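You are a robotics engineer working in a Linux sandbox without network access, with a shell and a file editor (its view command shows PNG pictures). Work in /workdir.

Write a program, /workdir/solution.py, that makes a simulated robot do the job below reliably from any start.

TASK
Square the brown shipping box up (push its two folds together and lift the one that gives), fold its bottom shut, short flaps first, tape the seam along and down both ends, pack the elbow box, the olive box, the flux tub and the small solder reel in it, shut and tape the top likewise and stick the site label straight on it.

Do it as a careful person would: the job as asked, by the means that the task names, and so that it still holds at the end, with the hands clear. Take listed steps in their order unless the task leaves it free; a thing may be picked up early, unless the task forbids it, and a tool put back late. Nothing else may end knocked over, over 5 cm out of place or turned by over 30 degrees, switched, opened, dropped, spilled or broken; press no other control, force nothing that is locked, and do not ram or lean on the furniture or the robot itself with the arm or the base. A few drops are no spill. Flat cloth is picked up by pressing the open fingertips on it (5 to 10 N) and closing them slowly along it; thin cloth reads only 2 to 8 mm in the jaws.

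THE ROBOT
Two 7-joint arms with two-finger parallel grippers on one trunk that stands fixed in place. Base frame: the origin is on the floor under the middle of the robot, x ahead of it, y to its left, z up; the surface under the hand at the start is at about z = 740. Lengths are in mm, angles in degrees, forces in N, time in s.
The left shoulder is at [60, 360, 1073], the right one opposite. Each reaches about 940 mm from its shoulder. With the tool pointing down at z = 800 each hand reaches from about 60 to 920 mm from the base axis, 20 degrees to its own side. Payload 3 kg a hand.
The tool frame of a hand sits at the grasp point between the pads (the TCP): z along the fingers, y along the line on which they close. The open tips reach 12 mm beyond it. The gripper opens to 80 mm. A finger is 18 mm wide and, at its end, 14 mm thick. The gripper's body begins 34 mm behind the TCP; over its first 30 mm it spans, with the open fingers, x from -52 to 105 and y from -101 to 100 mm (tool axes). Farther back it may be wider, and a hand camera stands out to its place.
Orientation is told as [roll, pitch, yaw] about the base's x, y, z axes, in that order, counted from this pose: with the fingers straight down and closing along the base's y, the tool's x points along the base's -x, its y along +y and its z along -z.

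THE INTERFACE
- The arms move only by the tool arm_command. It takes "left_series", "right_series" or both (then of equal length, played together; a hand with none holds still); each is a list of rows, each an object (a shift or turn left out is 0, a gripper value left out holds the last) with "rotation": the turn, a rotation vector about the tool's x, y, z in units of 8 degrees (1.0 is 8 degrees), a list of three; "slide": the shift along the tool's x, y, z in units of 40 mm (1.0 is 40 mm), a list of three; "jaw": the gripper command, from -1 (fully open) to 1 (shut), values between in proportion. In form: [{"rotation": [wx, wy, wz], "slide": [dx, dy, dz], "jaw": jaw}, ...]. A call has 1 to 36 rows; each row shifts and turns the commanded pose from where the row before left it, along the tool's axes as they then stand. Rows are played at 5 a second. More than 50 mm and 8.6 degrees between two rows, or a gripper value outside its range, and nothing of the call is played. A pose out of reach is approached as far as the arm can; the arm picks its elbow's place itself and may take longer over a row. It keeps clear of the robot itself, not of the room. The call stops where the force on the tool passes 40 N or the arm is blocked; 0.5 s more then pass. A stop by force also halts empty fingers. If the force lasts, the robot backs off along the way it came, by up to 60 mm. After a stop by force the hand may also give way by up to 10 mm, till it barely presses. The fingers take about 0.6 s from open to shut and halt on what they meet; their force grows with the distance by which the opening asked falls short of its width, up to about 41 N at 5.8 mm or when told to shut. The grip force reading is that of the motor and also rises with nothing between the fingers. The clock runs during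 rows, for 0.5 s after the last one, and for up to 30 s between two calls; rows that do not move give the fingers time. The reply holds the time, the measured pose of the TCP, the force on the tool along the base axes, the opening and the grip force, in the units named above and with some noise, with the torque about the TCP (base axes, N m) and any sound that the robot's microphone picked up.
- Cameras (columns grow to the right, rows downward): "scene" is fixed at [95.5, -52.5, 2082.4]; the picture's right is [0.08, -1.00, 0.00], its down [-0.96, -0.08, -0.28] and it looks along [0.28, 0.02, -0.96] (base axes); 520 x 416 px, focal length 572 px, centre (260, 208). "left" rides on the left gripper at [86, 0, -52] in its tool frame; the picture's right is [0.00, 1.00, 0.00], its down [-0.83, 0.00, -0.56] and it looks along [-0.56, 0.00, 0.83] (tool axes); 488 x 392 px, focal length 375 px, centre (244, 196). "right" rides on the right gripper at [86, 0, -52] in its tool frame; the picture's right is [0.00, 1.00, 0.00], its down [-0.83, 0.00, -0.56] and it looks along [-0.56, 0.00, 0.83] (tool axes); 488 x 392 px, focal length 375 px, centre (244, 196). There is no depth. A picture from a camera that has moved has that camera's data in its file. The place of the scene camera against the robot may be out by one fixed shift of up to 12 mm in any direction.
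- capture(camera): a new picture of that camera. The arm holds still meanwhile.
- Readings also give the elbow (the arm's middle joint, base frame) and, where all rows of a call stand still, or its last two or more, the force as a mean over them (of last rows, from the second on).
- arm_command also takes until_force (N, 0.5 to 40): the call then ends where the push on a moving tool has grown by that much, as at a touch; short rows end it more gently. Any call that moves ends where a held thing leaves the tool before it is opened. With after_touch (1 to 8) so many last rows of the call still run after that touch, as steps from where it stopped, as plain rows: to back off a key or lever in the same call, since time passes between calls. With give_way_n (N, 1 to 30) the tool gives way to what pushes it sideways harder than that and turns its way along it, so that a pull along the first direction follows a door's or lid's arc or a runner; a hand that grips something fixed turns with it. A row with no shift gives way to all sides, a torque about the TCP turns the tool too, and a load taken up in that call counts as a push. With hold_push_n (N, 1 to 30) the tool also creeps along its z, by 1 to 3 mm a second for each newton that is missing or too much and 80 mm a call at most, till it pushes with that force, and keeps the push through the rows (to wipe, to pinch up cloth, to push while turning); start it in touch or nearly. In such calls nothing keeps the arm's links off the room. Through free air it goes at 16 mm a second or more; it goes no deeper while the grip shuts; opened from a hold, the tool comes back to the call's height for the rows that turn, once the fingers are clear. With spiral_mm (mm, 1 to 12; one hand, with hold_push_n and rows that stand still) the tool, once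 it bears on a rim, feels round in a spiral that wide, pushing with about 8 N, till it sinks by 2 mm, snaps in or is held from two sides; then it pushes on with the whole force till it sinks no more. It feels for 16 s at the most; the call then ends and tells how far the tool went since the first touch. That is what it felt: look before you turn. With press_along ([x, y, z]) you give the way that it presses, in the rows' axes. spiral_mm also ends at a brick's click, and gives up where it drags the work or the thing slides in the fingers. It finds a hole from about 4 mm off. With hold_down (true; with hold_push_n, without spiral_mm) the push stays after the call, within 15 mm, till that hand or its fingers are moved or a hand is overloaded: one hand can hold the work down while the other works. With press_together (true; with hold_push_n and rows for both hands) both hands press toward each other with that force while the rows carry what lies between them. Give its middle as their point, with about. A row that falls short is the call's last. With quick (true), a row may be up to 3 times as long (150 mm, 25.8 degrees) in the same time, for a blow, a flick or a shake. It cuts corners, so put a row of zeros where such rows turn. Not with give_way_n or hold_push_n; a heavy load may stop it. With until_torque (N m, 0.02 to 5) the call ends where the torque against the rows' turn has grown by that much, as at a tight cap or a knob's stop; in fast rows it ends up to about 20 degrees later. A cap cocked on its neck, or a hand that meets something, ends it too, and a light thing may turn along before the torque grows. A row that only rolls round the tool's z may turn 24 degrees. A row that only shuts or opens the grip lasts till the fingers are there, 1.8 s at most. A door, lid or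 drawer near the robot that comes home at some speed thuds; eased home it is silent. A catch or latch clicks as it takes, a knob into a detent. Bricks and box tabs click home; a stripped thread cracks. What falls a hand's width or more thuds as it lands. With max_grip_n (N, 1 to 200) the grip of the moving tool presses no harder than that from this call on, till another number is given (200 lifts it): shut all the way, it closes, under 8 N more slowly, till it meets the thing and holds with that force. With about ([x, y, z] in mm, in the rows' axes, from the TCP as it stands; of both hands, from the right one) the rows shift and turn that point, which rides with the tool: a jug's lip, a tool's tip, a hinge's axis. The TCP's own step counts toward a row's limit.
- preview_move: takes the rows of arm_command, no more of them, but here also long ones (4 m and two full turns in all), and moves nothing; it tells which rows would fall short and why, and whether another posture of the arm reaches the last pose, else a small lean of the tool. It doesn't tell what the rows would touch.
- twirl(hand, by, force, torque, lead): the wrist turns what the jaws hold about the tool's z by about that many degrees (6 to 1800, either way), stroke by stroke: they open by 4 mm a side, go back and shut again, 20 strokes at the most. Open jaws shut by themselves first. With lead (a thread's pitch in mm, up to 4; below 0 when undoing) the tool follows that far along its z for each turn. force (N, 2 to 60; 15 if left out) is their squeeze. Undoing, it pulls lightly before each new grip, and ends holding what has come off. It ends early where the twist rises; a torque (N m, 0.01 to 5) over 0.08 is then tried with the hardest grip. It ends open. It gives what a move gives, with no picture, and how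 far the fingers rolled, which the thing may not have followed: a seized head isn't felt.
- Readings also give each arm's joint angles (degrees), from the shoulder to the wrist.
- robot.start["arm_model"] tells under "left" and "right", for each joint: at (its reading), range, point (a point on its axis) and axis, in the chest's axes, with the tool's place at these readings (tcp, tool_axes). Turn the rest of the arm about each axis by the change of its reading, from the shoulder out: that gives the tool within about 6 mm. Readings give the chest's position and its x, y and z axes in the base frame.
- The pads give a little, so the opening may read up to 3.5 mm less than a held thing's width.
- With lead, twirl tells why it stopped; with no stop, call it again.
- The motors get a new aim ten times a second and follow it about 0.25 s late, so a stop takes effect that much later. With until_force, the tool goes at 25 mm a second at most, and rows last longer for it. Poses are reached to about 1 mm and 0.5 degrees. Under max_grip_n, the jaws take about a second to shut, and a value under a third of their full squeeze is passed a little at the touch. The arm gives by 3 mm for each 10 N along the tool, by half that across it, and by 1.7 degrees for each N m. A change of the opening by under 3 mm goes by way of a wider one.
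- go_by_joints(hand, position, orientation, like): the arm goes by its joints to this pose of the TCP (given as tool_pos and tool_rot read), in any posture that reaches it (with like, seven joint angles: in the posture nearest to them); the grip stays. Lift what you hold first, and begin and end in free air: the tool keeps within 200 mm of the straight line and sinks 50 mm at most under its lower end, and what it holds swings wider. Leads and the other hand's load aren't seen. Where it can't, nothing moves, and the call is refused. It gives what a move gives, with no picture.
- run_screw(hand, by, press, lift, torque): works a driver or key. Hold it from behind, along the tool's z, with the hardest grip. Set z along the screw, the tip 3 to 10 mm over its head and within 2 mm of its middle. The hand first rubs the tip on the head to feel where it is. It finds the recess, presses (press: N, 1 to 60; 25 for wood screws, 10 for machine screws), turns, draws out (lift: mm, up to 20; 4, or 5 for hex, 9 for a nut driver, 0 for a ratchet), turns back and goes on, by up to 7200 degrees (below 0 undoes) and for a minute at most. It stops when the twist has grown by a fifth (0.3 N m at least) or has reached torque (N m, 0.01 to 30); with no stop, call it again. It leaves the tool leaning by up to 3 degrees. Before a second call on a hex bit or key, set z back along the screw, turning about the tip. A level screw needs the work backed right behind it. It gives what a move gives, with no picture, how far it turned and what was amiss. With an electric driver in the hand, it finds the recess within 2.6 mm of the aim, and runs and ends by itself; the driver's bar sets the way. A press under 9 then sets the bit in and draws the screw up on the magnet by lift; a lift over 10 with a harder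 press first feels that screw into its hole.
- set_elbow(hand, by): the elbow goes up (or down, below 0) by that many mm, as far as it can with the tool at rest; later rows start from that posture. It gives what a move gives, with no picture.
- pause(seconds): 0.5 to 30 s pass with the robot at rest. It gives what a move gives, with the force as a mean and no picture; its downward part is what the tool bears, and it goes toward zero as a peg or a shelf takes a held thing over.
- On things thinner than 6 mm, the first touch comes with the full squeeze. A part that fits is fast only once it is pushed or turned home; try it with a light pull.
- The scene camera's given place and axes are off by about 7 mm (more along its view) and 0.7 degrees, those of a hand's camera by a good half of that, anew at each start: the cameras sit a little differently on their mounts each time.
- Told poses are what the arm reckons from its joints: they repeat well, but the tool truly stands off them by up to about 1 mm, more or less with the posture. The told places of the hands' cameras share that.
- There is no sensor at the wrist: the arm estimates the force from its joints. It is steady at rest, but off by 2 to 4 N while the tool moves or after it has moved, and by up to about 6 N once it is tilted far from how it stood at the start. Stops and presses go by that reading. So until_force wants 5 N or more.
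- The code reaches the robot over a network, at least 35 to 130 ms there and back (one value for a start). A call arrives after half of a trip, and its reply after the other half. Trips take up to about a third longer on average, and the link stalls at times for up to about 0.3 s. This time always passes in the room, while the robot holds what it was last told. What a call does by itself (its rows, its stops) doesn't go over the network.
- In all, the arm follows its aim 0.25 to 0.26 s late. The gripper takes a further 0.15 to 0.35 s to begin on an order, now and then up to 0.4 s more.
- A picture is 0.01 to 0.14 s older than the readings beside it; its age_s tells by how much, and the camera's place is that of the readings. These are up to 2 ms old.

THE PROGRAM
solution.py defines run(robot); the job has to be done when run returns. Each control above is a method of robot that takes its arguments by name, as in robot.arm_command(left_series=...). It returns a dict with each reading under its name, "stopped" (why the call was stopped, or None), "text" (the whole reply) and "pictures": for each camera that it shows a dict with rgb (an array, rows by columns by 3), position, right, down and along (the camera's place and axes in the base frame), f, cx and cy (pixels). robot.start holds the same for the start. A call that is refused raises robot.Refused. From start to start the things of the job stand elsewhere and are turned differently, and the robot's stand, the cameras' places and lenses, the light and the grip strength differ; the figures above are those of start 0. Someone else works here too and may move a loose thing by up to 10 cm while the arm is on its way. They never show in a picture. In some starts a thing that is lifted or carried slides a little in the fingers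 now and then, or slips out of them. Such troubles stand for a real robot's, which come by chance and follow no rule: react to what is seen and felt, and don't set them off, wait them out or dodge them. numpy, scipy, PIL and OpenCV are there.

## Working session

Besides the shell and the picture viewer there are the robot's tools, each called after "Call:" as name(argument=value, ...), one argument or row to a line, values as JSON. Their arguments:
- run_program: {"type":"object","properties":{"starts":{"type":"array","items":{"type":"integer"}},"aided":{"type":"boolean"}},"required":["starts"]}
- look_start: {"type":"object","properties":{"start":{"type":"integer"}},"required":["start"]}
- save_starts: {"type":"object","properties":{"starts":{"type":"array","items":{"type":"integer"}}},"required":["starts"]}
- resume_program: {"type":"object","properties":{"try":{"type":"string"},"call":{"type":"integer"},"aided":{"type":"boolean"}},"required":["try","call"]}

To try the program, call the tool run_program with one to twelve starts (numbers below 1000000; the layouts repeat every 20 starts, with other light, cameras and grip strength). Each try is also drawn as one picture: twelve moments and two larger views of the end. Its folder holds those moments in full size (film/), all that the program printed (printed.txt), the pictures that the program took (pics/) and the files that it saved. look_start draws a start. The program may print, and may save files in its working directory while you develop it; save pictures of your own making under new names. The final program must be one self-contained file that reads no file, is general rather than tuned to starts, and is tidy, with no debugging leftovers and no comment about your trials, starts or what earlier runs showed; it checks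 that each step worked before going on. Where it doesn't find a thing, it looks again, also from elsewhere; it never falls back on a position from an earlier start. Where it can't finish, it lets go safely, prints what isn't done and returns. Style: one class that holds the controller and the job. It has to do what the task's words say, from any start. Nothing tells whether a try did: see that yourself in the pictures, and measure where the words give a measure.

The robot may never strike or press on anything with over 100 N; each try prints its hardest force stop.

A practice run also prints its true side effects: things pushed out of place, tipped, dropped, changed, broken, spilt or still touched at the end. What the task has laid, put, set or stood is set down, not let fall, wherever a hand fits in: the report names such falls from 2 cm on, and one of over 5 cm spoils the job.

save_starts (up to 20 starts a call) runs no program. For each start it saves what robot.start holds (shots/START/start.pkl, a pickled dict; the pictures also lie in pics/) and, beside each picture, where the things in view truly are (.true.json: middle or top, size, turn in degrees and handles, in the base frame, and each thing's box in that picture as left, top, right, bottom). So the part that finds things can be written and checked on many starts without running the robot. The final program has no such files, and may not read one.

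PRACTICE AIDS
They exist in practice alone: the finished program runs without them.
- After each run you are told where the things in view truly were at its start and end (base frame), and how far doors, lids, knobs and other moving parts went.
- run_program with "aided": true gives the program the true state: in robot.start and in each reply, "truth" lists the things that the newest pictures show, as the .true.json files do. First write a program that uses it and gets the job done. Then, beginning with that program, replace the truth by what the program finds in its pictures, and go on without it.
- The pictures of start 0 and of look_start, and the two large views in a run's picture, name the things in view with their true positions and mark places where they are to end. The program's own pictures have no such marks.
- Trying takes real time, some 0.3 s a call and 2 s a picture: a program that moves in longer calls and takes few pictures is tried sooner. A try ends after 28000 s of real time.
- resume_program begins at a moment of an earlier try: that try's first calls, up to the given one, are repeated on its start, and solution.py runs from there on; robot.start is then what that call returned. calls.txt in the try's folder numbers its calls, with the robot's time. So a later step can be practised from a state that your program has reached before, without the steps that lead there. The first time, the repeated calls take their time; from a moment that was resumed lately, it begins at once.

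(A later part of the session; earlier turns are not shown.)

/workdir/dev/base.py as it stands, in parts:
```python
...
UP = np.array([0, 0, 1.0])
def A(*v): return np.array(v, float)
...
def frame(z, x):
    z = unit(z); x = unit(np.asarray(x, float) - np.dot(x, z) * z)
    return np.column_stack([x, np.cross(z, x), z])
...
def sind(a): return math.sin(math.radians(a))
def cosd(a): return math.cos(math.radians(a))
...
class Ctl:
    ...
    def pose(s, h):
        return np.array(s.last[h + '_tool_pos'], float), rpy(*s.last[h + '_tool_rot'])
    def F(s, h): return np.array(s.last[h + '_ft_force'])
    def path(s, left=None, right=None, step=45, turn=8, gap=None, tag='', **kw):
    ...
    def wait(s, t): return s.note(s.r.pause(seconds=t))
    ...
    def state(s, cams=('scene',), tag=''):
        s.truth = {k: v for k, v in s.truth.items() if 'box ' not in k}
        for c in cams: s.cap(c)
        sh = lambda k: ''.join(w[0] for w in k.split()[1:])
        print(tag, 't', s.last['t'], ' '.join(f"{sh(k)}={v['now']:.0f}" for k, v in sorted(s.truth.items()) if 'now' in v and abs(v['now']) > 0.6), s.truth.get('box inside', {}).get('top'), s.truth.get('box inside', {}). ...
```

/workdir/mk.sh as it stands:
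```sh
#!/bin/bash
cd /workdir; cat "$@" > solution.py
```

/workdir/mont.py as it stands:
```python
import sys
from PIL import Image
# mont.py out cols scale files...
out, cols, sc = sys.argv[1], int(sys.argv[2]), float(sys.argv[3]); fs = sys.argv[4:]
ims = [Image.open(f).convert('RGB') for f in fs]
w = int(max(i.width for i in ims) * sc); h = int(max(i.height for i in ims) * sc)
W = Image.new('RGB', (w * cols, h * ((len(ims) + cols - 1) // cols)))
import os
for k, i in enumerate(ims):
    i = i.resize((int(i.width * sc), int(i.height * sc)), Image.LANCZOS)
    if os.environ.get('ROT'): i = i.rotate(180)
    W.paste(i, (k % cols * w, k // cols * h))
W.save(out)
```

Call:
resume_program(
  try="runs/007_start9",
  call=64,
  aided=true,
)

```text
start 9: the program ran to its end; ended at 63 s after 26 calls; force stops 9, the hardest at 44 N; side effects: order box back is still touched; order box left is still touched; picture: runs/008_start9/film.png
truly, at the start (base frame, mm): brown shipping box middle [445.0, -85.0, 742.0], turned -90.0 degrees; elbow box middle [450.0, 225.0, 764.0], turned -90.0 degrees; brown shipping box inside top [400.0, -85.0, 828.0], turned -90.0 degrees; olive box middle [360.0, 128.0, 760.0], turned -90.0 degrees; flux tub middle [450.0, 125.0, 764.0], turned -90.0 degrees; small solder reel middle [360.0, 230.0, 759.0], turned -90.0 degrees; site label middle [589.0, 140.0, 815.0], turned -90.0 degrees; brown shipping box front top flap middle [539.0, -85.0, 742.0], turned to 0.0 degrees (shut 90.0, open 0.0); brown shipping box back top flap middle [539.0, -255.0, 752.0], turned to 0.0 degrees (shut 90.0, open 0.0); brown shipping box left top flap middle [535.0, -50.0, 749.0], turned to 0.0 degrees (shut 90.0, open 0.0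); shipping box leaflet middle [815.0, -170.0, 873.0], turned -90.0 degrees; brown shipping box back wall middle [445.0, -255.0, 752.0], turned to 178.0 degrees (shut 90.0, open 0.0); brown shipping box left wall middle [445.0, -50.0, 749.0], turned to 2.0 degrees (shut 90.0, open 0.0); brown shipping box front bottom flap middle [351.0, -85.0, 742.0], turned to 0.0 degrees (shut 90.0, open 0.0); brown shipping box left bottom flap middle [355.0, -50.0, 749.0], turned to 0.0 degrees (shut 90.0, open 0.0); brown shipping box back bottom flap middle [351.0, -255.0, 752.0], turned to 0.0 degrees (shut 90.0, open 0.0)
truly, at the end (base frame, mm): elbow box middle [450.0, 225.0, 764.0], turned -90.0 degrees; olive box middle [360.0, 128.0, 760.0], turned -90.0 degrees; flux tub middle [450.0, 125.0, 764.0], turned -90.0 degrees; small solder reel middle [360.0, 230.0, 759.0], turned -90.0 degrees; site label middle [589.0, 140.0, 815.0], turned -90.0 degrees; brown shipping box left wall middle [445.0, -40.0, 767.0], turned to 14.0 degrees (shut 90.0, open 0.0); brown shipping box back wall middle [445.0, -243.0, 786.0], turned to 166.0 degrees (shut 90.0, open 0.0); brown shipping box left top flap middle [535.0, -39.0, 767.0], turned to 0.0 degrees (shut 90.0, open 0.0); brown shipping box right bottom flap middle [355.0, -281.0, 762.0], turned to 0.1 degrees (shut 90.0, open 0.0); brown shipping box left bottom flap middle [355.0, -40.0, 767.0], turned to 0.0 degrees (shut 90.0, open 0.0); order tray middle [405.0, 180.0, 746.0], turned -90.0 degrees; red tape gun middle [465.0, -516.0, 769.0], turned -1.0 degrees; brown shipping box back bottom flap middle [351.0, -243.0, 786.0], turned to 0.1 degrees (shut 90.0, open 0.0); brown shipping box back top flap middle [539.0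, -242.0, 786.0], turned to 0.1 degrees (shut 90.0, open 0.0); brown shipping box front top flap middle [539.0, -77.0, 743.0], turned to 0.3 degrees (shut 90.0, open 0.0); brown shipping box front bottom flap middle [351.0, -78.0, 742.0], turned to 0.2 degrees (shut 90.0, open 0.0)
truly, parts that move: brown shipping box front top flap turns from 90 (shut) to 0 (open) degrees: 0 at the start, 0 to 0.3 on the way, 0.3 at the end; brown shipping box back top flap turns from 90 (shut) to 0 (open) degrees: 0 at the start, 0 to 0.1 on the way, 0.1 at the end; brown shipping box left top flap turns from 90 (shut) to 0 (open) degrees: 0 at the start, 0 to 0.1 on the way, 0 at the end; brown shipping box back wall turns from 90 (shut) to 0 (open) degrees: 178 at the start, 141 to 178 on the way, 166 at the end; brown shipping box left wall turns from 90 (shut) to 0 (open) degrees: 2 at the start, 2 to 39 on the way, 14 at the end; brown shipping box front bottom flap turns from 90 (shut) to 0 (open) degrees: 0 at the start, 0 to 0.2 on the way, 0.2 at the end; brown shipping box left bottom flap turns from 90 (shut) to 0 (open) degrees: 0 at the start, 0 to 0.1 on the way, 0 at the end; brown shipping box back bottom flap turns from 90 (shut) to 0 (open) degrees: 0 at the start, 0 to 0.1 on the way, 0.1 at the end
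20 [-2.  23.2 -1.2] [  2.1 -22.1   6.1] [ 445.1 -365.4  812.9] t 46.4 bw=160 lw=20 [401.0, -79.0, 829.0] -90.0 tilt 0
26 [-1.8 21.6 -2.4] [  1.4 -25.    9.7] [ 444.9 -358.6  828.8] t 47.9 bw=154 lw=26 [401.0, -79.0, 829.0] -90.0 tilt 0
32 [-1.7 23.6 -2.2] [  0.6 -23.9  11.5] [ 444.8 -350.   844.8] t 49.4 bw=148 lw=32 [400.0, -79.0, 829.0] -90.0 tilt 0
38 [-1.  26.3 -2.1] [  0.3 -26.8  16.4] [ 445.1 -339.1  860.4] t 50.9 bw=141 lw=39 [400.0, -79.0, 829.0] -90.0 tilt 0
32 [-0.6 23.3 -1. ] [  2.7 -25.6  15.8] [ 444.6 -350.6  843.4] t 52.4 bw=148 lw=32 [400.0, -79.0, 829.0] -90.0 tilt 0
26 [-0.3 23.7 -0.4] [  2.5 -27.4  12.6] [ 444.3 -358.7  827.3] t 53.9 bw=154 lw=26 [400.0, -78.0, 829.0] -90.0 tilt 0
20 [-1.1 24.5 -1.1] [  1.7 -27.3   9.8] [ 444.4 -364.8  811.8] t 55.4 bw=160 lw=20 [400.0, -78.0, 829.0] -90.0 tilt 0
14 [-1.  25.3 -1.2] [ -0.5 -24.    5.9] [ 444.4 -369.8  794.6] t 56.9 bw=166 lw=14 [400.0, -78.0, 829.0] -90.0 tilt 0
 t 62.6 bw=166 lw=14 None None tilt 0
```

```bash
cd /workdir && cat > dev/e1.py <<'EOF'
def run(robot):
    c = Ctl(robot)
    O = A(445, 35, 740); u = A(0, -1, 0); v = A(1, 0, 0)
    def hands(th, lift, sq, tl, tr):
        d = math.sqrt(240**2 + 170**2 + 2 * 240 * 170 * cosd(th))
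        al = math.degrees(math.asin(170 * sind(th) / d))
        C = O + u * 240 + UP * (4 + lift)
        if lift == 0: al = 0
        L = C + 240 * (-u * cosd(al) + UP * sind(al)); R = C + 170 * (u * cosd(th - al) + UP * sind(th - al))
        RL = frame(u * sind(tl) - UP * cosd(tl), -u); RR = frame(-u * sind(tr) - UP * cosd(tr), u)
        out = 3 * sind(min(th, 90))
        return (L + u * (sq - out) - RL @ A(-9, 0, 9.5), RL), (R - u * (sq - out) - RR @ A(-9, 0, 3), RR)
    def go(seq, **kw):
        H = [hands(*s) for s in seq]
        c.path(left=[h[0] for h in H], right=[h[1] for h in H], **kw)
    l, r = hands(2, 0, -10, 0, -8)
    c.path(left=[(l[0] + UP * 150, l[1])], right=[(r[0] + UP * 150, r[1])], gap=50)
    go([(2, 0, -10, 0, -8)], step=25, tag='down')
    def rep(tag): c.state(('left', 'right', 'scene'), tag=f'{tag} {c.F("left")} {c.F("right")} {c.pose("left")[0]} {c.pose("right")[0]}')
    go([(2, 0, 1.5, 0, -8)], step=5); rep('light')
    go([(2, 20, 1.5, 0, -8)], step=5); rep('lift')
    for sq in (3, 4, 5):
        go([(2, 20, sq, 0, -8)]); rep(sq)
    def st(th, sq=5):
        k = np.clip((th - 20) / 60, 0, 1)
        return (th, 6 + 14 * max(0, 1 - th / 30), sq, 22 * k, -8 + 25 * k)
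    a = 2
    for b in (12, 25, 45, 60, 75, 90, 80, 70, 60):
        go([st(t) for t in np.linspace(a, b, 6)[1:]]); rep(f'th{b}'); a = b
EOF
./mk.sh dev/base.py dev/e1.py
```

```text
(no output)
```

Call:
run_program(
  starts=[9],
  aided=true,
)

```text
start 9: the program ran to its end; ended at 26 s after 58 calls; force stops 1, the hardest at 40 N; side effects: none; picture: runs/009_start9/film.png
truly, at the start (base frame, mm): brown shipping box middle [445.0, -85.0, 742.0], turned -90.0 degrees; elbow box middle [450.0, 225.0, 764.0], turned -90.0 degrees; brown shipping box inside top [400.0, -85.0, 828.0], turned -90.0 degrees; olive box middle [360.0, 128.0, 760.0], turned -90.0 degrees; flux tub middle [450.0, 125.0, 764.0], turned -90.0 degrees; small solder reel middle [360.0, 230.0, 759.0], turned -90.0 degrees; site label middle [589.0, 140.0, 815.0], turned -90.0 degrees; brown shipping box front top flap middle [539.0, -85.0, 742.0], turned to 0.0 degrees (shut 90.0, open 0.0); brown shipping box back top flap middle [539.0, -255.0, 752.0], turned to 0.0 degrees (shut 90.0, open 0.0); brown shipping box left top flap middle [535.0, -50.0, 749.0], turned to 0.0 degrees (shut 90.0, open 0.0); shipping box leaflet middle [815.0, -170.0, 873.0], turned -90.0 degrees; brown shipping box back wall middle [445.0, -255.0, 752.0], turned to 178.0 degrees (shut 90.0, open 0.0); brown shipping box left wall middle [445.0, -50.0, 749.0], turned to 2.0 degrees (shut 90.0, open 0.0); brown shipping box front bottom flap middle [351.0, -85.0, 742.0], turned to 0.0 degrees (shut 90.0, open 0.0); brown shipping box left bottom flap middle [355.0, -50.0, 749.0], turned to 0.0 degrees (shut 90.0, open 0.0); brown shipping box back bottom flap middle [351.0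, -255.0, 752.0], turned to 0.0 degrees (shut 90.0, open 0.0)
truly, at the end (base frame, mm): brown shipping box middle [445.0, -84.0, 742.0], turned -90.0 degrees; elbow box middle [450.0, 225.0, 764.0], turned -90.0 degrees; brown shipping box inside top [401.0, -84.0, 828.0], turned -90.0 degrees; olive box middle [360.0, 128.0, 760.0], turned -90.0 degrees; flux tub middle [450.0, 125.0, 764.0], turned -90.0 degrees; small solder reel middle [360.0, 230.0, 759.0], turned -90.0 degrees; site label middle [589.0, 140.0, 815.0], turned -90.0 degrees; brown shipping box right wall middle [445.0, -290.0, 745.0], turned to 2.0 degrees (shut 90.0, open 0.0); brown shipping box left wall middle [446.0, -49.0, 749.0], turned to 2.0 degrees (shut 90.0, open 0.0); brown shipping box back wall middle [445.0, -254.0, 752.0], turned to 178.0 degrees (shut 90.0, open 0.0); brown shipping box right top flap middle [535.0, -290.0, 745.0], turned to 0.1 degrees (shut 90.0, open 0.0); brown shipping box right bottom flap middle [355.0, -289.0, 745.0], turned to 0.2 degrees (shut 90.0, open 0.0); brown shipping box left bottom flap middle [356.0, -49.0, 749.0], turned to 0.0 degrees (shut 90.0, open 0.0); brown shipping box left top flap middle [536.0, -50.0, 749.0], turned to 0.1 degrees (shut 90.0, open 0.0); red tape gun middle [465.0, -489.0, 769.0], turned 0.0 degrees; brown shipping box back top flap middle [539.0, -255.0, 751.0], turned to 0.2 degrees (shut 90.0, open 0.0)
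truly, parts that move: brown shipping box front top flap turns from 90 (shut) to 0 (open) degrees: 0 at the start, 0 to 0.2 on the way, 0.2 at the end; brown shipping box back top flap turns from 90 (shut) to 0 (open) degrees: 0 at the start, 0 to 0.2 on the way, 0.2 at the end; brown shipping box left top flap turns from 90 (shut) to 0 (open) degrees: 0 at the start, 0 to 0.1 on the way, 0.1 at the end; brown shipping box back wall turns from 90 (shut) to 0 (open) degrees: 178 at the start, 178 to 178 on the way, 178 at the end; brown shipping box left wall turns from 90 (shut) to 0 (open) degrees: 2 at the start, 2 to 14.1 on the way, 2 at the end; brown shipping box front bottom flap turns from 90 (shut) to 0 (open) degrees: 0 at the start, 0 to 0.2 on the way, 0.2 at the end; brown shipping box left bottom flap turns from 90 (shut) to 0 (open) degrees: 0 at the start, 0 to 0 on the way, 0 at the end; brown shipping box back bottom flap turns from 90 (shut) to 0 (open) degrees: 0 at the start, 0 to 0 on the way, 0 at the end
down l [445.2  52.9 754. ] err [ 0.2 -1.2  0.5] 0.2 F [-1.7  1.   0.4] gap 50.0 
down r [ 444.9 -393.7  754.3] err [-0.1 -0.2  0.1] 0.1 F [ 1.  -0.3  2.3] gap 50.0 
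light [-0.1  2.3 -1.3] [ 1.2 -3.6  1.2] [444.9  44.2 752.7] [ 444.9 -383.2  753.7] t 6.1 bw=178 lw=2 rw=2 [400.0, -84.0, 829.0] -90.0 tilt 0
lift [ 0.5  6.8 -2.6] [ 0.8 -6.8 -1. ] [445.2  44.2 776. ] [ 445.4 -383.2  771.8] t 7.9 bw=178 lw=2 rw=2 None None tilt 1
3 [-0.4 14.7 -2. ] [  2.1 -14.6   0. ] [444.7  44.1 776.5] [ 444.7 -382.9  771.7] t 8.8 lw=2 rw=2 None None tilt 1
4 [-2.3 20.6 -2. ] [  0.9 -20.5   0.6] [445.   42.6 776.6] [ 444.6 -382.   771.9] t 9.8 lw=14 rw=14 None None tilt 6
5 [-2.5 30.6 -0.8] [  1.7 -30.6   2.1] [445.4  42.7 776.6] [ 444.6 -381.7  772.3] t 10.8 lw=14 rw=14 None None tilt 6
 l [444.8  42.2 778.4] err [ -0.2   3.5 -10.3] 0.5 F [-1.2  0.5  0.5] gap 50.0 stopped in row 3 (left hand): the force on the tool passed its limit a
 r [ 445.1 -380.5  773.6] err [ 0.1 -2.7 -9.8] 0.4 F [ 1.  -0.8  0.1] gap 50.0 stopped in row 3 (left hand): the force on the tool passed its limit a
th12 [-1.2  0.5  0.5] [ 1.  -0.8  0.1] [444.8  42.2 778.4] [ 445.1 -380.5  773.6] t 12.0 bw=178 lw=2 rw=2 None None tilt 0
th25 [-1.7  0.2 -0.9] [ 1.2 -0.2 -0.6] [445.4  36.7 804.1] [ 445.1 -375.   798.9] t 13.8 bw=178 lw=2 rw=2 None None tilt 0
th45 [-0.4  1.3 -0.5] [ 0.4 -0.1 -0.2] [445.3  31.5 834.5] [ 444.2 -363.3  828.7] t 15.5 bw=178 lw=2 rw=2 None None tilt 0
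th60 [-1.1  0.2 -0.3] [ 0.7 -0.9 -0.7] [445.1  21.6 856. ] [ 445.5 -349.9  851. ] t 17.3 bw=178 lw=2 rw=2 [401.0, -84.0, 828.0] -90.0 tilt 0
th75 [-1.   0.5 -0.8] [ 0.6 -1.   0.4] [444.7  11.8 875.9] [ 445.4 -333.   871.1] t 19.1 bw=178 lw=2 rw=2 [401.0, -84.0, 828.0] -90.0 tilt 0
th90 [-1.7  1.6 -0.4] [ 1.1 -1.2  0. ] [444.9   0.3 894.5] [ 444.6 -310.8  888.5] t 20.8 bw=178 lw=2 [401.0, -84.0, 828.0] -90.0 tilt 0
th80 [-3.3 -1.2 -1.3] [1.2 0.5 1.4] [445.4   9.5 881.7] [ 445.3 -325.9  877. ] t 22.6 bw=178 lw=2 [401.0, -84.0, 828.0] -90.0 tilt 0
th70 [-0.4  0.8  1.7] [1.4 0.5 0.2] [444.7  15.6 869.7] [ 445.4 -338.9  864.2] t 24.3 bw=178 lw=2 [401.0, -84.0, 828.0] -90.0 tilt 0
th60 [-1.9  0.9 -0.2] [1.2 0.5 1.7] [445.9  23.3 855.9] [ 444.9 -350.1  850.9] t 26.1 bw=178 lw=2 rw=2 [401.0, -84.0, 828.0] -90.0 tilt 0
```

```bash
cd /workdir && python3 - <<'EOF'
s=open('dev/e1.py').read()
s=s[:s.index("    go([(2, 20, 1.5")]+'''    go([(2, 45, 1.5, 0, -8)], step=10); rep('lift')
    for sq in (3, 4):
        go([(2, 45, sq, 0, -8)]); rep(sq)
    def st(th, sq=4):
        k = np.clip((th - 20) / 60, 0, 1)
        return (th, 15 + 30 * max(0, 1 - th / 50), sq, 22 * k, -8 + 25 * k)
    a = 2
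    for b in (12, 25, 45, 60, 75, 90, 80, 70, 60):
        go([st(t) for t in np.linspace(a, b, 6)[1:]]); rep(f'th{b}'); a = b
        if abs(c.F('left')[1]) < 3: break
'''
open('dev/e1.py','w').write(s)
EOF
./mk.sh dev/base.py dev/e1.py
```

```text
(no output)
```

Call:
run_program(
  starts=[9],
  aided=true,
)

```text
start 9: the program ran to its end; ended at 17 s after 34 calls; force stops 0; side effects: order box is still touched; order box right is still touched; order box left is still touched; picture: runs/010_start9/film.png
truly, at the start (base frame, mm): brown shipping box middle [445.0, -85.0, 742.0], turned -90.0 degrees; elbow box middle [450.0, 225.0, 764.0], turned -90.0 degrees; brown shipping box inside top [400.0, -85.0, 828.0], turned -90.0 degrees; olive box middle [360.0, 128.0, 760.0], turned -90.0 degrees; flux tub middle [450.0, 125.0, 764.0], turned -90.0 degrees; small solder reel middle [360.0, 230.0, 759.0], turned -90.0 degrees; site label middle [589.0, 140.0, 815.0], turned -90.0 degrees; brown shipping box front top flap middle [539.0, -85.0, 742.0], turned to 0.0 degrees (shut 90.0, open 0.0); brown shipping box back top flap middle [539.0, -255.0, 752.0], turned to 0.0 degrees (shut 90.0, open 0.0); brown shipping box left top flap middle [535.0, -50.0, 749.0], turned to 0.0 degrees (shut 90.0, open 0.0); shipping box leaflet middle [815.0, -170.0, 873.0], turned -90.0 degrees; brown shipping box back wall middle [445.0, -255.0, 752.0], turned to 178.0 degrees (shut 90.0, open 0.0); brown shipping box left wall middle [445.0, -50.0, 749.0], turned to 2.0 degrees (shut 90.0, open 0.0); brown shipping box front bottom flap middle [351.0, -85.0, 742.0], turned to 0.0 degrees (shut 90.0, open 0.0); brown shipping box left bottom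 flap middle [355.0, -50.0, 749.0], turned to 0.0 degrees (shut 90.0, open 0.0); brown shipping box back bottom flap middle [351.0, -255.0, 752.0], turned to 0.0 degrees (shut 90.0, open 0.0)
truly, at the end (base frame, mm): brown shipping box middle [445.0, -96.0, 803.0], turned -91.0 degrees; elbow box middle [450.0, 225.0, 764.0], turned -90.0 degrees; olive box middle [360.0, 128.0, 760.0], turned -90.0 degrees; flux tub middle [450.0, 125.0, 764.0], turned -90.0 degrees; small solder reel middle [360.0, 230.0, 759.0], turned -90.0 degrees; site label middle [589.0, 140.0, 815.0], turned -90.0 degrees; brown shipping box left wall middle [446.0, -55.0, 911.0], turned to 63.9 degrees (shut 90.0, open 0.0); brown shipping box right wall middle [444.0, -273.0, 804.0], turned to 63.9 degrees (shut 90.0, open 0.0); brown shipping box left top flap middle [536.0, -55.0, 910.0], turned to 0.0 degrees (shut 90.0, open 0.0); brown shipping box left bottom flap middle [356.0, -54.0, 912.0], turned to 0.0 degrees (shut 90.0, open 0.0); brown shipping box right top flap middle [534.0, -273.0, 803.0], turned to -0.0 degrees (shut 90.0, open 0.0); brown shipping box right bottom flap middle [354.0, -273.0, 805.0], turned to -0.0 degrees (shut 90.0, open 0.0); brown shipping box back bottom flap middle [352.0, -231.0, 913.0], turned to 0.0 degrees (shut 90.0, open 0.0); brown shipping box front top flap middle [538.0, -96.0, 802.0], turned to -0.0 degrees (shut 90.0, open 0.0); brown shipping box front bottom flap middle [351.0, -96.0, 805.0], turned to -0.0 degrees (shut 90.0, open 0.0); red tape gun middle [465.0, -489.0, 769.0], turned 0.0 degrees
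truly, parts that move: brown shipping box front top flap turns from 90 (shut) to 0 (open) degrees: 0 at the start, 0 to 0 on the way, -0 at the end; brown shipping box back top flap turns from 90 (shut) to 0 (open) degrees: 0 at the start, 0 to 0 on the way, 0 at the end; brown shipping box left top flap turns from 90 (shut) to 0 (open) degrees: 0 at the start, 0 to 0 on the way, 0 at the end; brown shipping box back wall turns from 90 (shut) to 0 (open) degrees: 178 at the start, 178 to 178 on the way, 178 at the end; brown shipping box left wall turns from 90 (shut) to 0 (open) degrees: 2 at the start, 2 to 63.9 on the way, 63.9 at the end; brown shipping box front bottom flap turns from 90 (shut) to 0 (open) degrees: 0 at the start, 0 to 0 on the way, -0 at the end; brown shipping box left bottom flap turns from 90 (shut) to 0 (open) degrees: 0 at the start, 0 to 0 on the way, 0 at the end; brown shipping box back bottom flap turns from 90 (shut) to 0 (open) degrees: 0 at the start, 0 to 0 on the way, 0 at the end
down l [445.7  53.3 753.9] err [ 0.7 -0.8  0.4] 0.4 F [-2.1  1.6 -0.3] gap 50.0 
down r [ 444.9 -394.4  754.7] err [-0.1 -0.9  0.5] 0.0 F [ 1.  -0.5  2.5] gap 50.0 
light [ 0.6  1.7 -1.4] [ 0.7 -3.3  0.7] [444.8  44.4 752.4] [ 445.5 -383.2  753.7] t 6.3 bw=178 lw=2 rw=2 [401.0, -84.0, 829.0] -90.0 tilt 0
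lift [-1.   8.1 -2.6] [ 2.3 -7.7 -1. ] [444.9  44.  800.6] [ 444.8 -383.3  795.4] t 8.1 bw=178 lw=2 rw=2 None None tilt 1
3 [-1.9 15.5 -3.1] [  2.9 -15.   -1.5] [444.8  43.8 801.2] [ 445.1 -383.5  797.9] t 9.0 lw=2 rw=2 None None tilt 1
4 [-3.4 10.2 -0.4] [  1.3 -11.4   1.6] [445.1  37.9 804.1] [ 445.  -377.7  796.8] t 10.0 lw=29 rw=29 None None tilt 12
th12 [-0.9  5.9 -2.1] [ 2.1 -5.6 -0.8] [444.6  38.  811.9] [ 445.7 -376.8  807.1] t 11.8 lw=31 rw=31 None None tilt 13
th25 [-1.3  4.4 -0.1] [ 0.9 -4.6 -1. ] [445.6  37.4 826.3] [ 444.6 -374.8  820.4] t 13.5 lw=34 rw=34 None None tilt 14
th45 [ 0.4  3.5 -0.3] [ 1.2 -3.6 -0.7] [443.9  30.8 846.1] [ 445.1 -363.8  840.9] t 15.3 lw=50 rw=50 None None tilt 20
th60 [-0.7  1.7 -2.1] [ 1.1 -3.3 -1.4] [446.4  23.1 866.1] [ 445.2 -351.1  859.7] t 17.0 lw=64 rw=64 None None tilt 26
```

```bash
cd /workdir && python3 - <<'EOF'
s=open('dev/e1.py').read()
s=s[:s.index("    l, r = hands(2, 0, -10")]+'''    def rep(tag): c.state(('left', 'right', 'scene'), tag=f'{tag} {c.F("left")} {c.F("right")}')
    def st(th, sq=1):
        k = np.clip((th - 20) / 60, 0, 1)
        return (th, 2, sq, 22 * k, -8 + 25 * k)
    a = 64
    for b in (75, 90, 84, 78, 72, 66, 90, 105, 115, 108, 102, 96, 90, 84):
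        go([st(t) for t in np.linspace(a, b, 4)[1:]]); rep(f'th{b}'); a = b
'''
open('dev/e1.py','w').write(s)
EOF
./mk.sh dev/base.py dev/e1.py
```

```text
(no output)
```

Call:
resume_program(
  try="runs/010_start9",
  call=31,
  aided=true,
)

```text
start 9: the program ran to its end; ended at 36 s after 56 calls; force stops 0; side effects: order box right is still touched; order box left is still touched; picture: runs/011_start9/film.png
truly, at the start (base frame, mm): brown shipping box middle [445.0, -85.0, 742.0], turned -90.0 degrees; elbow box middle [450.0, 225.0, 764.0], turned -90.0 degrees; brown shipping box inside top [400.0, -85.0, 828.0], turned -90.0 degrees; olive box middle [360.0, 128.0, 760.0], turned -90.0 degrees; flux tub middle [450.0, 125.0, 764.0], turned -90.0 degrees; small solder reel middle [360.0, 230.0, 759.0], turned -90.0 degrees; site label middle [589.0, 140.0, 815.0], turned -90.0 degrees; brown shipping box front top flap middle [539.0, -85.0, 742.0], turned to 0.0 degrees (shut 90.0, open 0.0); brown shipping box back top flap middle [539.0, -255.0, 752.0], turned to 0.0 degrees (shut 90.0, open 0.0); brown shipping box left top flap middle [535.0, -50.0, 749.0], turned to 0.0 degrees (shut 90.0, open 0.0); shipping box leaflet middle [815.0, -170.0, 873.0], turned -90.0 degrees; brown shipping box back wall middle [445.0, -255.0, 752.0], turned to 178.0 degrees (shut 90.0, open 0.0); brown shipping box left wall middle [445.0, -50.0, 749.0], turned to 2.0 degrees (shut 90.0, open 0.0); brown shipping box front bottom flap middle [351.0, -85.0, 742.0], turned to 0.0 degrees (shut 90.0, open 0.0); brown shipping box left bottom flap middle [355.0, -50.0, 749.0], turned to 0.0 degrees (shut 90.0, open 0.0); brown shipping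 box back bottom flap middle [351.0, -255.0, 752.0], turned to 0.0 degrees (shut 90.0, open 0.0)
truly, at the end (base frame, mm): brown shipping box middle [444.0, -103.0, 807.0], turned -90.0 degrees; elbow box middle [450.0, 225.0, 764.0], turned -90.0 degrees; olive box middle [360.0, 128.0, 760.0], turned -90.0 degrees; flux tub middle [450.0, 125.0, 764.0], turned -90.0 degrees; small solder reel middle [360.0, 230.0, 759.0], turned -90.0 degrees; site label middle [589.0, 140.0, 815.0], turned -90.0 degrees; brown shipping box left wall middle [444.0, -55.0, 943.0], turned to 85.1 degrees (shut 90.0, open 0.0); brown shipping box right wall middle [444.0, -259.0, 809.0], turned to 85.1 degrees (shut 90.0, open 0.0); brown shipping box left top flap middle [534.0, -56.0, 943.0], turned to 0.0 degrees (shut 90.0, open 0.0); brown shipping box left bottom flap middle [354.0, -55.0, 943.0], turned to 0.0 degrees (shut 90.0, open 0.0); brown shipping box right top flap middle [534.0, -259.0, 809.0], turned to -0.0 degrees (shut 90.0, open 0.0); brown shipping box right bottom flap middle [354.0, -258.0, 808.0], turned to -0.0 degrees (shut 90.0, open 0.0); brown shipping box back bottom flap middle [350.0, -210.0, 944.0], turned to 0.0 degrees (shut 90.0, open 0.0); brown shipping box front top flap middle [538.0, -104.0, 807.0], turned to -0.0 degrees (shut 90.0, open 0.0); brown shipping box front bottom flap middle [350.0, -103.0, 807.0], turned to -0.0 degrees (shut 90.0, open 0.0); red tape gun middle [465.0, -489.0, 769.0], turned 0.0 degrees
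truly, parts that move: brown shipping box front top flap turns from 90 (shut) to 0 (open) degrees: 0 at the start, 0 to 0 on the way, -0 at the end; brown shipping box back top flap turns from 90 (shut) to 0 (open) degrees: 0 at the start, 0 to 0 on the way, 0 at the end; brown shipping box left top flap turns from 90 (shut) to 0 (open) degrees: 0 at the start, 0 to 0 on the way, 0 at the end; brown shipping box back wall turns from 90 (shut) to 0 (open) degrees: 178 at the start, 63.8 to 178 on the way, 76.9 at the end; brown shipping box left wall turns from 90 (shut) to 0 (open) degrees: 2 at the start, 2 to 116.2 on the way, 85.1 at the end; brown shipping box front bottom flap turns from 90 (shut) to 0 (open) degrees: 0 at the start, 0 to 0 on the way, -0 at the end; brown shipping box left bottom flap turns from 90 (shut) to 0 (open) degrees: 0 at the start, 0 to 0 on the way, 0 at the end; brown shipping box back bottom flap turns from 90 (shut) to 0 (open) degrees: 0 at the start, 0 to 0 on the way, 0 at the end
th75 [-1.   2.9 -0.2] [ 1.4 -2.  -0.6] t 18.2 bw=104 lw=76 rw=76 [400.0, -143.0, 878.0] -90.0 tilt 30
th90 [-1.   0.7 -1.9] [ 1.3 -1.9 -0.2] t 19.6 lw=91 rw=91 None None tilt 36
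th84 [-2.3  1.8  0.1] [ 1.1 -0.4  0.8] t 20.9 lw=84 rw=84 None None tilt 33
th78 [-2.3  0.6 -1.4] [ 0.5 -0.5  1.3] t 22.3 lw=78 rw=78 None None tilt 31
th72 [-2.3  1.3  0.4] [ 1.1 -0.6  0. ] t 23.7 lw=72 rw=72 None None tilt 29
th66 [-1.6  1.5  0.2] [ 0.9 -1.1 -0.1] t 25.0 lw=66 rw=66 None None tilt 27
th90 [-2.7  1.1 -1.5] [ 0.4 -2.4 -0.6] t 26.4 bw=89 lw=91 rw=91 None None tilt 35
th105 [-2.9  1.4 -0.9] [ 1.6 -2.1 -0.3] t 27.8 bw=74 lw=106 rw=106 None None tilt 41
th115 [-1.7  2.4 -1.6] [ 0.7 -2.3  0.8] t 29.1 bw=64 lw=116 rw=116 None None tilt 43
th108 [-2.9  1.2  1.3] [ 1.1 -1.4  0.4] t 30.5 bw=71 lw=109 rw=109 None None tilt 41
th102 [-1.6  2.  -0.3] [ 1.2 -0.5  1.2] t 31.8 bw=77 lw=103 rw=103 None None tilt 39
th96 [-3.2  0.8 -1.7] [ 0.6 -0.9  0.4] t 33.2 lw=97 rw=97 None None tilt 37
th90 [-2.4  2.2  0.1] [ 0.6 -0.4  0.4] t 34.6 lw=91 rw=91 None None tilt 35
th84 [-1.8  1.4  0.5] [1.2 0.3 1.1] t 35.9 lw=85 rw=85 None None tilt 33
```

```bash
cd /workdir && grep -n arm_command runs/011_start9/calls.txt | tail -15 | tr '\n' ';'; python3 - <<'EOF'
s=open('dev/e1.py').read()
s=s[:s.index("    a = 64")]+'''    rep('s')
    for k in range(3):
        pl, RL = c.pose('left'); pr, RR = c.pose('right')
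        c.path(left=[(pl - u * 25 - UP * 15, RL)], right=[(pr + u * 15 + UP * 15, RR)], step=10); rep(k)
    pl, RL = c.pose('left'); pr, RR = c.pose('right')
    c.path(left=[(pl - u * 55 + UP * 20, RL)], right=[(pr + u * 50 + UP * 50, RR)], step=10); rep(k)
    for k in range(3):
        c.wait(10); rep('wait')
'''
open('dev/e1.py','w').write(s)
EOF
./mk.sh dev/base.py dev/e1.py
```

```text
31:31 17.0 s arm_command;32:32 18.2 s arm_command;36:36 19.6 s arm_command;40:40 20.9 s arm_command;44:44 22.3 s arm_command;48:48 23.7 s arm_command;52:52 25.0 s arm_command;56:56 26.4 s arm_command;60:60 27.8 s arm_command;64:64 29.1 s arm_command;68:68 30.5 s arm_command;72:72 31.8 s arm_command;76:76 33.2 s arm_command;80:80 34.6 s arm_command;84:84 35.9 s arm_command;
```

Call:
resume_program(
  try="runs/011_start9",
  call=64,
  aided=true,
)

```text
start 9: the program ran to its end; ended at 68 s after 31 calls; force stops 0; side effects: none; picture: runs/012_start9/film.png
truly, at the start (base frame, mm): brown shipping box middle [445.0, -85.0, 742.0], turned -90.0 degrees; elbow box middle [450.0, 225.0, 764.0], turned -90.0 degrees; brown shipping box inside top [400.0, -85.0, 828.0], turned -90.0 degrees; olive box middle [360.0, 128.0, 760.0], turned -90.0 degrees; flux tub middle [450.0, 125.0, 764.0], turned -90.0 degrees; small solder reel middle [360.0, 230.0, 759.0], turned -90.0 degrees; site label middle [589.0, 140.0, 815.0], turned -90.0 degrees; brown shipping box front top flap middle [539.0, -85.0, 742.0], turned to 0.0 degrees (shut 90.0, open 0.0); brown shipping box back top flap middle [539.0, -255.0, 752.0], turned to 0.0 degrees (shut 90.0, open 0.0); brown shipping box left top flap middle [535.0, -50.0, 749.0], turned to 0.0 degrees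 (shut 90.0, open 0.0); shipping box leaflet middle [815.0, -170.0, 873.0], turned -90.0 degrees; brown shipping box back wall middle [445.0, -255.0, 752.0], turned to 178.0 degrees (shut 90.0, open 0.0); brown shipping box left wall middle [445.0, -50.0, 749.0], turned to 2.0 degrees (shut 90.0, open 0.0); brown shipping box front bottom flap middle [351.0, -85.0, 742.0], turned to 0.0 degrees (shut 90.0, open 0.0); brown shipping box left bottom flap middle [355.0, -50.0, 749.0], turned to 0.0 degrees (shut 90.0, open 0.0); brown shipping box back bottom flap middle [351.0, -255.0, 752.0], turned to 0.0 degrees (shut 90.0, open 0.0)
truly, at the end (base frame, mm): brown shipping box middle [456.0, -95.0, 742.0], turned -91.0 degrees; elbow box middle [450.0, 225.0, 764.0], turned -90.0 degrees; brown shipping box inside top [411.0, -94.0, 828.0], turned -91.0 degrees; olive box middle [360.0, 128.0, 760.0], turned -90.0 degrees; flux tub middle [450.0, 125.0, 764.0], turned -90.0 degrees; small solder reel middle [360.0, 230.0, 759.0], turned -90.0 degrees; site label middle [589.0, 140.0, 815.0], turned -90.0 degrees; order tray middle [405.0, 180.0, 746.0], turned -90.0 degrees; brown shipping box left wall middle [457.0, -33.0, 805.0], turned to 45.3 degrees (shut 90.0, open 0.0); brown shipping box left bottom flap middle [367.0, -31.0, 805.0], turned to 0.1 degrees (shut 90.0, open 0.0); brown shipping box left top flap middle [547.0, -35.0, 805.0], turned to 0.0 degrees (shut 90.0, open 0.0); brown shipping box back wall middle [453.0, -214.0, 866.0], turned to 134.7 degrees (shut 90.0, open 0.0); label feeder middle [615.0, 140.0, 777.0], turned -90.0 degrees; brown shipping box right wall middle [451.0, -276.0, 803.0], turned to 45.3 degrees (shut 90.0, open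 0.0); brown shipping box back bottom flap middle [359.0, -212.0, 866.0], turned to 0.4 degrees (shut 90.0, open 0.0); brown shipping box back top flap middle [546.0, -216.0, 866.0], turned to 0.2 degrees (shut 90.0, open 0.0)
truly, parts that move: brown shipping box front top flap turns from 90 (shut) to 0 (open) degrees: 0 at the start, 0 to 0 on the way, -0 at the end; brown shipping box back top flap turns from 90 (shut) to 0 (open) degrees: 0 at the start, 0 to 0.2 on the way, 0.2 at the end; brown shipping box left top flap turns from 90 (shut) to 0 (open) degrees: 0 at the start, 0 to 0 on the way, 0 at the end; brown shipping box back wall turns from 90 (shut) to 0 (open) degrees: 178 at the start, 63.8 to 178 on the way, 134.7 at the end; brown shipping box left wall turns from 90 (shut) to 0 (open) degrees: 2 at the start, 2 to 116.2 on the way, 45.3 at the end; brown shipping box front bottom flap turns from 90 (shut) to 0 (open) degrees: 0 at the start, 0 to 0.4 on the way, 0.4 at the end; brown shipping box left bottom flap turns from 90 (shut) to 0 (open) degrees: 0 at the start, 0 to 0.1 on the way, 0.1 at the end; brown shipping box back bottom flap turns from 90 (shut) to 0 (open) degrees: 0 at the start, 0 to 0.4 on the way, 0.4 at the end
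s [-1.7  2.4 -1.6] [ 0.7 -2.3  0.8] t 29.1 bw=64 lw=116 rw=116 None None tilt 43
0 [-3.1  0.9  1.2] [ 0.6 -1.  -0.7] t 30.5 bw=79 lw=101 rw=101 None None tilt 33
1 [-1.4  1.4  0.3] [ 1.4  0.4 -0.1] t 31.8 bw=132 lw=48 rw=48 None None tilt 0
2 [-2.8 -0.5 -0.5] [ 0.1 -0.5  0.5] t 33.2 bw=135 lw=45 rw=45 [411.0, -94.0, 828.0] -91.0 tilt 0
2 [-1.3 -0.6  2.3] [-0.1  0.   0.5] t 35.5 bw=135 lw=45 rw=45 [411.0, -94.0, 828.0] -91.0 tilt 0
wait [-1.4 -0.1  0.4] [0.6 0.4 0.4] t 46.3 bw=135 lw=45 rw=45 [411.0, -94.0, 828.0] -91.0 tilt 0
wait [-1.2  0.   0.4] [ 1.  -0.4 -0.2] t 57.1 bw=135 lw=45 rw=45 [411.0, -94.0, 828.0] -91.0 tilt 0
wait [-1.  -0.4 -0.1] [ 0.8 -0.4 -0.2] t 67.8 bw=135 lw=45 rw=45 [411.0, -94.0, 828.0] -91.0 tilt 0
```

```bash
cd /workdir
python3 - <<'EOF'
s='''def run(robot):
    c = Ctl(robot)
    O = A(445, 35, 740); u = A(0, -1, 0); v = A(1, 0, 0)
    def alpha(th): return math.degrees(math.asin(170 * sind(th) / math.sqrt(240**2 + 170**2 + 2 * 240 * 170 * cosd(th))))
    def hands(th, al, uc, lift, sq, tl, tr, under=0):
        C = O + u * uc + UP * (4 + lift)
        f = -u * cosd(al) + UP * sind(al)
        L = C + (240 - under) * f; R = C + 170 * (u * cosd(th - al) + UP * sind(th - al))
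        RL = frame(u * sind(tl) - UP * cosd(tl), -u); RR = frame(-u * sind(tr) - UP * cosd(tr), u)
        out = 3 * sind(min(th, 90))
        return (L + u * (sq - out) - RL @ A(-9, 0, 9.5), RL), (R - u * (sq - out) - RR @ A(-9, 0, 3), RR)
    def go(seq, **kw):
        H = [hands(*s) for s in seq]
        c.path(left=[h[0] for h in H], right=[h[1] for h in H], **kw)
    def rep(tag): c.state(('left', 'right', 'scene'), tag=f'{tag} {c.F("left")} {c.F("right")} {c.pose("left")[0]}')
    def st(th, al=None):
        al = alpha(th) if al is None else al
        return (th, al, 240, 2, 1, max(22, th - al - 45), np.interp(th, [64, 100], [10, 0]))
    a = 64
    for b in (90, 120, 135, 150):
        go([st(t) for t in np.linspace(a, b, 6)[1:]]); rep(f'th{b}'); a = b
    al = alpha(150)
    for b, bl in ((135, 38), (120, 30), (105, 22), (92, 14)):
        go([st(t, l) for t, l in zip(np.linspace(a, b, 6)[1:], np.linspace(al, bl, 6)[1:])]); rep(f'th{b}'); a = b; al = bl
    pl, RL = c.pose('left'); pr, RR = c.pose('right')
    c.path(left=[(pl, RL)], right=[(pr + u * 60 + UP * 10, RR)], step=10); rep('r')
    c.path(left=[(pl - u * 15 + UP * 5, RL)], step=4); rep('l')
    c.path(left=[(pl - u * 45 + UP * 40, RL)], step=10); rep('l')
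'''
open('dev/e1.py','w').write(s)
EOF
./mk.sh dev/base.py dev/e1.py
```

```text
(no output)
```

Call:
resume_program(
  try="runs/010_start9",
  call=31,
  aided=true,
)

```text
start 9: the program ran to its end; ended at 36 s after 44 calls; force stops 2, the hardest at 49 N; side effects: none; picture: runs/013_start9/film.png
truly, at the start (base frame, mm): brown shipping box middle [445.0, -85.0, 742.0], turned -90.0 degrees; elbow box middle [450.0, 225.0, 764.0], turned -90.0 degrees; brown shipping box inside top [400.0, -85.0, 828.0], turned -90.0 degrees; olive box middle [360.0, 128.0, 760.0], turned -90.0 degrees; flux tub middle [450.0, 125.0, 764.0], turned -90.0 degrees; small solder reel middle [360.0, 230.0, 759.0], turned -90.0 degrees; site label middle [589.0, 140.0, 815.0], turned -90.0 degrees; brown shipping box front top flap middle [539.0, -85.0, 742.0], turned to 0.0 degrees (shut 90.0, open 0.0); brown shipping box back top flap middle [539.0, -255.0, 752.0], turned to 0.0 degrees (shut 90.0, open 0.0); brown shipping box left top flap middle [535.0, -50.0, 749.0], turned to 0.0 degrees (shut 90.0, open 0.0); shipping box leaflet middle [815.0, -170.0, 873.0], turned -90.0 degrees; brown shipping box back wall middle [445.0, -255.0, 752.0], turned to 178.0 degrees (shut 90.0, open 0.0); brown shipping box left wall middle [445.0, -50.0, 749.0], turned to 2.0 degrees (shut 90.0, open 0.0); brown shipping box front bottom flap middle [351.0, -85.0, 742.0], turned to 0.0 degrees (shut 90.0, open 0.0); brown shipping box left bottom flap middle [355.0, -50.0, 749.0], turned to 0.0 degrees (shut 90.0, open 0.0); brown shipping box back bottom flap middle [351.0, -255.0, 752.0], turned to 0.0 degrees (shut 90.0, open 0.0)
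truly, at the end (base frame, mm): brown shipping box middle [443.0, -106.0, 742.0], turned -90.0 degrees; elbow box middle [450.0, 225.0, 764.0], turned -90.0 degrees; olive box middle [360.0, 128.0, 760.0], turned -90.0 degrees; flux tub middle [450.0, 125.0, 764.0], turned -90.0 degrees; small solder reel middle [360.0, 230.0, 759.0], turned -90.0 degrees; site label middle [589.0, 140.0, 815.0], turned -90.0 degrees; brown shipping box left wall middle [443.0, 7.0, 828.0], turned to 83.5 degrees (shut 90.0, open 0.0); brown shipping box left top flap middle [533.0, 6.0, 828.0], turned to 0.0 degrees (shut 90.0, open 0.0); brown shipping box right wall middle [442.0, -237.0, 828.0], turned to 83.5 degrees (shut 90.0, open 0.0); brown shipping box left bottom flap middle [353.0, 7.0, 828.0], turned to 0.0 degrees (shut 90.0, open 0.0); order tray middle [405.0, 180.0, 746.0], turned -90.0 degrees; brown shipping box right top flap middle [532.0, -237.0, 828.0], turned to -0.0 degrees (shut 90.0, open 0.0); brown shipping box right bottom flap middle [352.0, -237.0, 828.0], turned to -0.0 degrees (shut 90.0, open 0.0); brown shipping box back wall middle [443.0, -125.0, 914.0], turned to 96.5 degrees (shut 90.0, open 0.0); label feeder middle [615.0, 140.0, 777.0], turned -90.0 degrees; brown shipping box back top flap middle [536.0, -125.0, 914.0], turned to 0.1 degrees (shut 90.0, open 0.0)
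truly, parts that move: brown shipping box front top flap turns from 90 (shut) to 0 (open) degrees: 0 at the start, 0 to 0 on the way, 0 at the end; brown shipping box back top flap turns from 90 (shut) to 0 (open) degrees: 0 at the start, 0 to 0.1 on the way, 0.1 at the end; brown shipping box left top flap turns from 90 (shut) to 0 (open) degrees: 0 at the start, 0 to 0 on the way, 0 at the end; brown shipping box back wall turns from 90 (shut) to 0 (open) degrees: 178 at the start, 45 to 178 on the way, 96.5 at the end; brown shipping box left wall turns from 90 (shut) to 0 (open) degrees: 2 at the start, 2 to 135 on the way, 83.5 at the end; brown shipping box front bottom flap turns from 90 (shut) to 0 (open) degrees: 0 at the start, 0 to 0 on the way, 0 at the end; brown shipping box left bottom flap turns from 90 (shut) to 0 (open) degrees: 0 at the start, 0 to 0 on the way, 0 at the end; brown shipping box back bottom flap turns from 90 (shut) to 0 (open) degrees: 0 at the start, 0 to 0.1 on the way, 0.1 at the end
th90 [-1.5  1.1 -1.4] [ 0.8 -1.3 -0.7] [445.1   4.1 889.9] t 18.6 lw=90 rw=90 None None tilt 35
th120 [-4.1  2.4  0.3] [ 1.1 -2.3 -0.1] [445.8 -16.3 915.1] t 20.4 bw=59 lw=121 rw=121 None None tilt 44
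th135 [-3.6  3.5 -0.6] [ 0.7 -4.5  0.4] [444.5 -18.9 916.2] t 22.1 bw=45 lw=135 rw=135 None None tilt 46
 l [448.3  -3.2 909.4] err [ 3.3 10.3  4.9] 10.2 F [-4.9  4.6  1.6] gap 50.0 stopped in row 4 (right hand): the force on the tool passed its limit 
 r [ 446.3 -202.1  918.8] err [  1.3 -37.2   7.7] 0.7 F [ 1.7 -2.9  0. ] gap 50.0 stopped in row 4 (right hand): the force on the tool passed its limit 
th150 [-4.9  4.6  1.6] [ 1.7 -2.9  0. ] [448.3  -3.2 909.4] t 23.6 bw=45 lw=135 rw=135 [400.0, -166.0, 887.0] -91.0 tilt 44
 l [448.9   4.4 901.2] err [3.9 5.3 8.7] 5.0 F [-2.1  1.7  0. ] gap 50.0 stopped in row 3 (right hand): the force on the tool passed its limit 
 r [ 448.2 -194.3  917.7] err [ 3.2  1.  -0. ] 0.9 F [ 1.5 -0.9 -0.7] gap 50.0 stopped in row 3 (right hand): the force on the tool passed its limit 
th135 [-2.1  1.7  0. ] [ 1.5 -0.9 -0.7] [448.9   4.4 901.2] t 24.9 bw=45 lw=135 rw=135 [401.0, -159.0, 886.0] -90.0 tilt 42
th120 [-3.7 -0.8  1.8] [ 0.3 -0.1 -0.1] [444.2  16.5 867.4] t 26.6 bw=59 lw=121 rw=121 None None tilt 31
th105 [-2.5 -0.2 -0.8] [ 1.1 -0.6  0. ] [445.8  32.7 837.7] t 28.4 bw=74 lw=106 rw=106 None None tilt 22
th92 [-1.9 -0.6  2.2] [ 1.1 -0.2 -0.1] [444.7  42.9 807.1] t 30.1 bw=94 lw=86 rw=86 None None tilt 0
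r [-2.   0.1  1.9] [2.1 0.9 0.2] [444.5  42.9 807. ] t 32.3 bw=96 lw=84 rw=84 None None tilt 0
l [-2.8 -1.6 -0.5] [1.6 0.2 0.9] [444.3  57.8 811.8] t 33.9 bw=96 lw=84 rw=84 None None tilt 0
l [-2.1 -0.8  2.6] [1.3 0.  1. ] [444.6  87.3 847.4] t 35.6 bw=96 lw=84 rw=84 None None tilt 0
```

```bash
cd /workdir
cat > dev/ortho.py <<'EOF'
import json, numpy as np, cv2
def load(f):
    d = json.load(open(f.replace('.png', '.json'))); d = {k: np.array(v) for k, v in d.items()}; d['rgb'] = cv2.imread(f)[..., ::-1]; return d
def proj(p, P):
    q = P - p['position']; z = q @ p['along']
    return np.stack([p['cx'] + p['f'] * (q @ p['right']) / z, p['cy'] + p['f'] * (q @ p['down']) / z], -1)
def ortho(p, O, ex, ey, xr, yr, s=3, grid=10):
    xs = np.arange(xr[0], xr[1], 1 / s); ys = np.arange(yr[1], yr[0], -1 / s)
    P = np.array(O) + xs[None, :, None] * np.array(ex) + ys[:, None, None] * np.array(ey)
    uv = proj(p, P).astype(np.float32) - 0.5
    im = np.ascontiguousarray(cv2.remap(p['rgb'], uv[..., 0], uv[..., 1], cv2.INTER_CUBIC)[..., ::-1])
    if grid:
        for x in range(int(np.ceil(xr[0] / grid)) * grid, xr[1], grid):
            for y in range(int(np.ceil(yr[0] / grid)) * grid, yr[1], grid):
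                cv2.circle(im, (int((x - xr[0]) * s), int((yr[1] - y) * s)), 1 if x % 50 or y % 50 else 3, (255, 255, 0), -1)
            if x % 50 == 0: cv2.putText(im, str(x), (int((x - xr[0]) * s), 12), 0, 0.45, (255, 255, 255))
        for y in range(int(np.ceil(yr[0] / 50)) * 50, yr[1], 50): cv2.putText(im, str(y), (0, int((yr[1] - y) * s)), 0, 0.45, (255, 255, 255))
    return im
EOF
python3 - <<'EOF'
import sys; sys.path.insert(0,'dev')
from ortho import *
a=ortho(load('runs/004_start9/pics/006_right.png'),[465,-489,796],[1,0,0],[0,1,0],(-60,170),(-75,75),3.2)
b=ortho(load('runs/004_start9/pics/004_right.png'),[465,-489,796],[1,0,0],[0,1,0],(90,170),(-75,-15),8)
c=ortho(load('runs/003_start9/pics/021_right.png'),[465,-489,784],[1,0,0],[0,1,0],(-165,0),(-75,35),3)
d=ortho(load('runs/004_start9/pics/024_left.png'),[465,-506,740],[1,0,0],[0,0,1],(-165,170),(-20,90),3)
top=np.hstack([a,b]);bot=np.hstack([c,d]);w=max(top.shape[1],bot.shape[1])
pad=lambda i:np.pad(i,((0,0),(0,w-i.shape[1]),(0,0)))
cv2.imwrite('v/a.png',np.vstack([pad(top),pad(bot)]))
EOF
```

```text
(no output)
```

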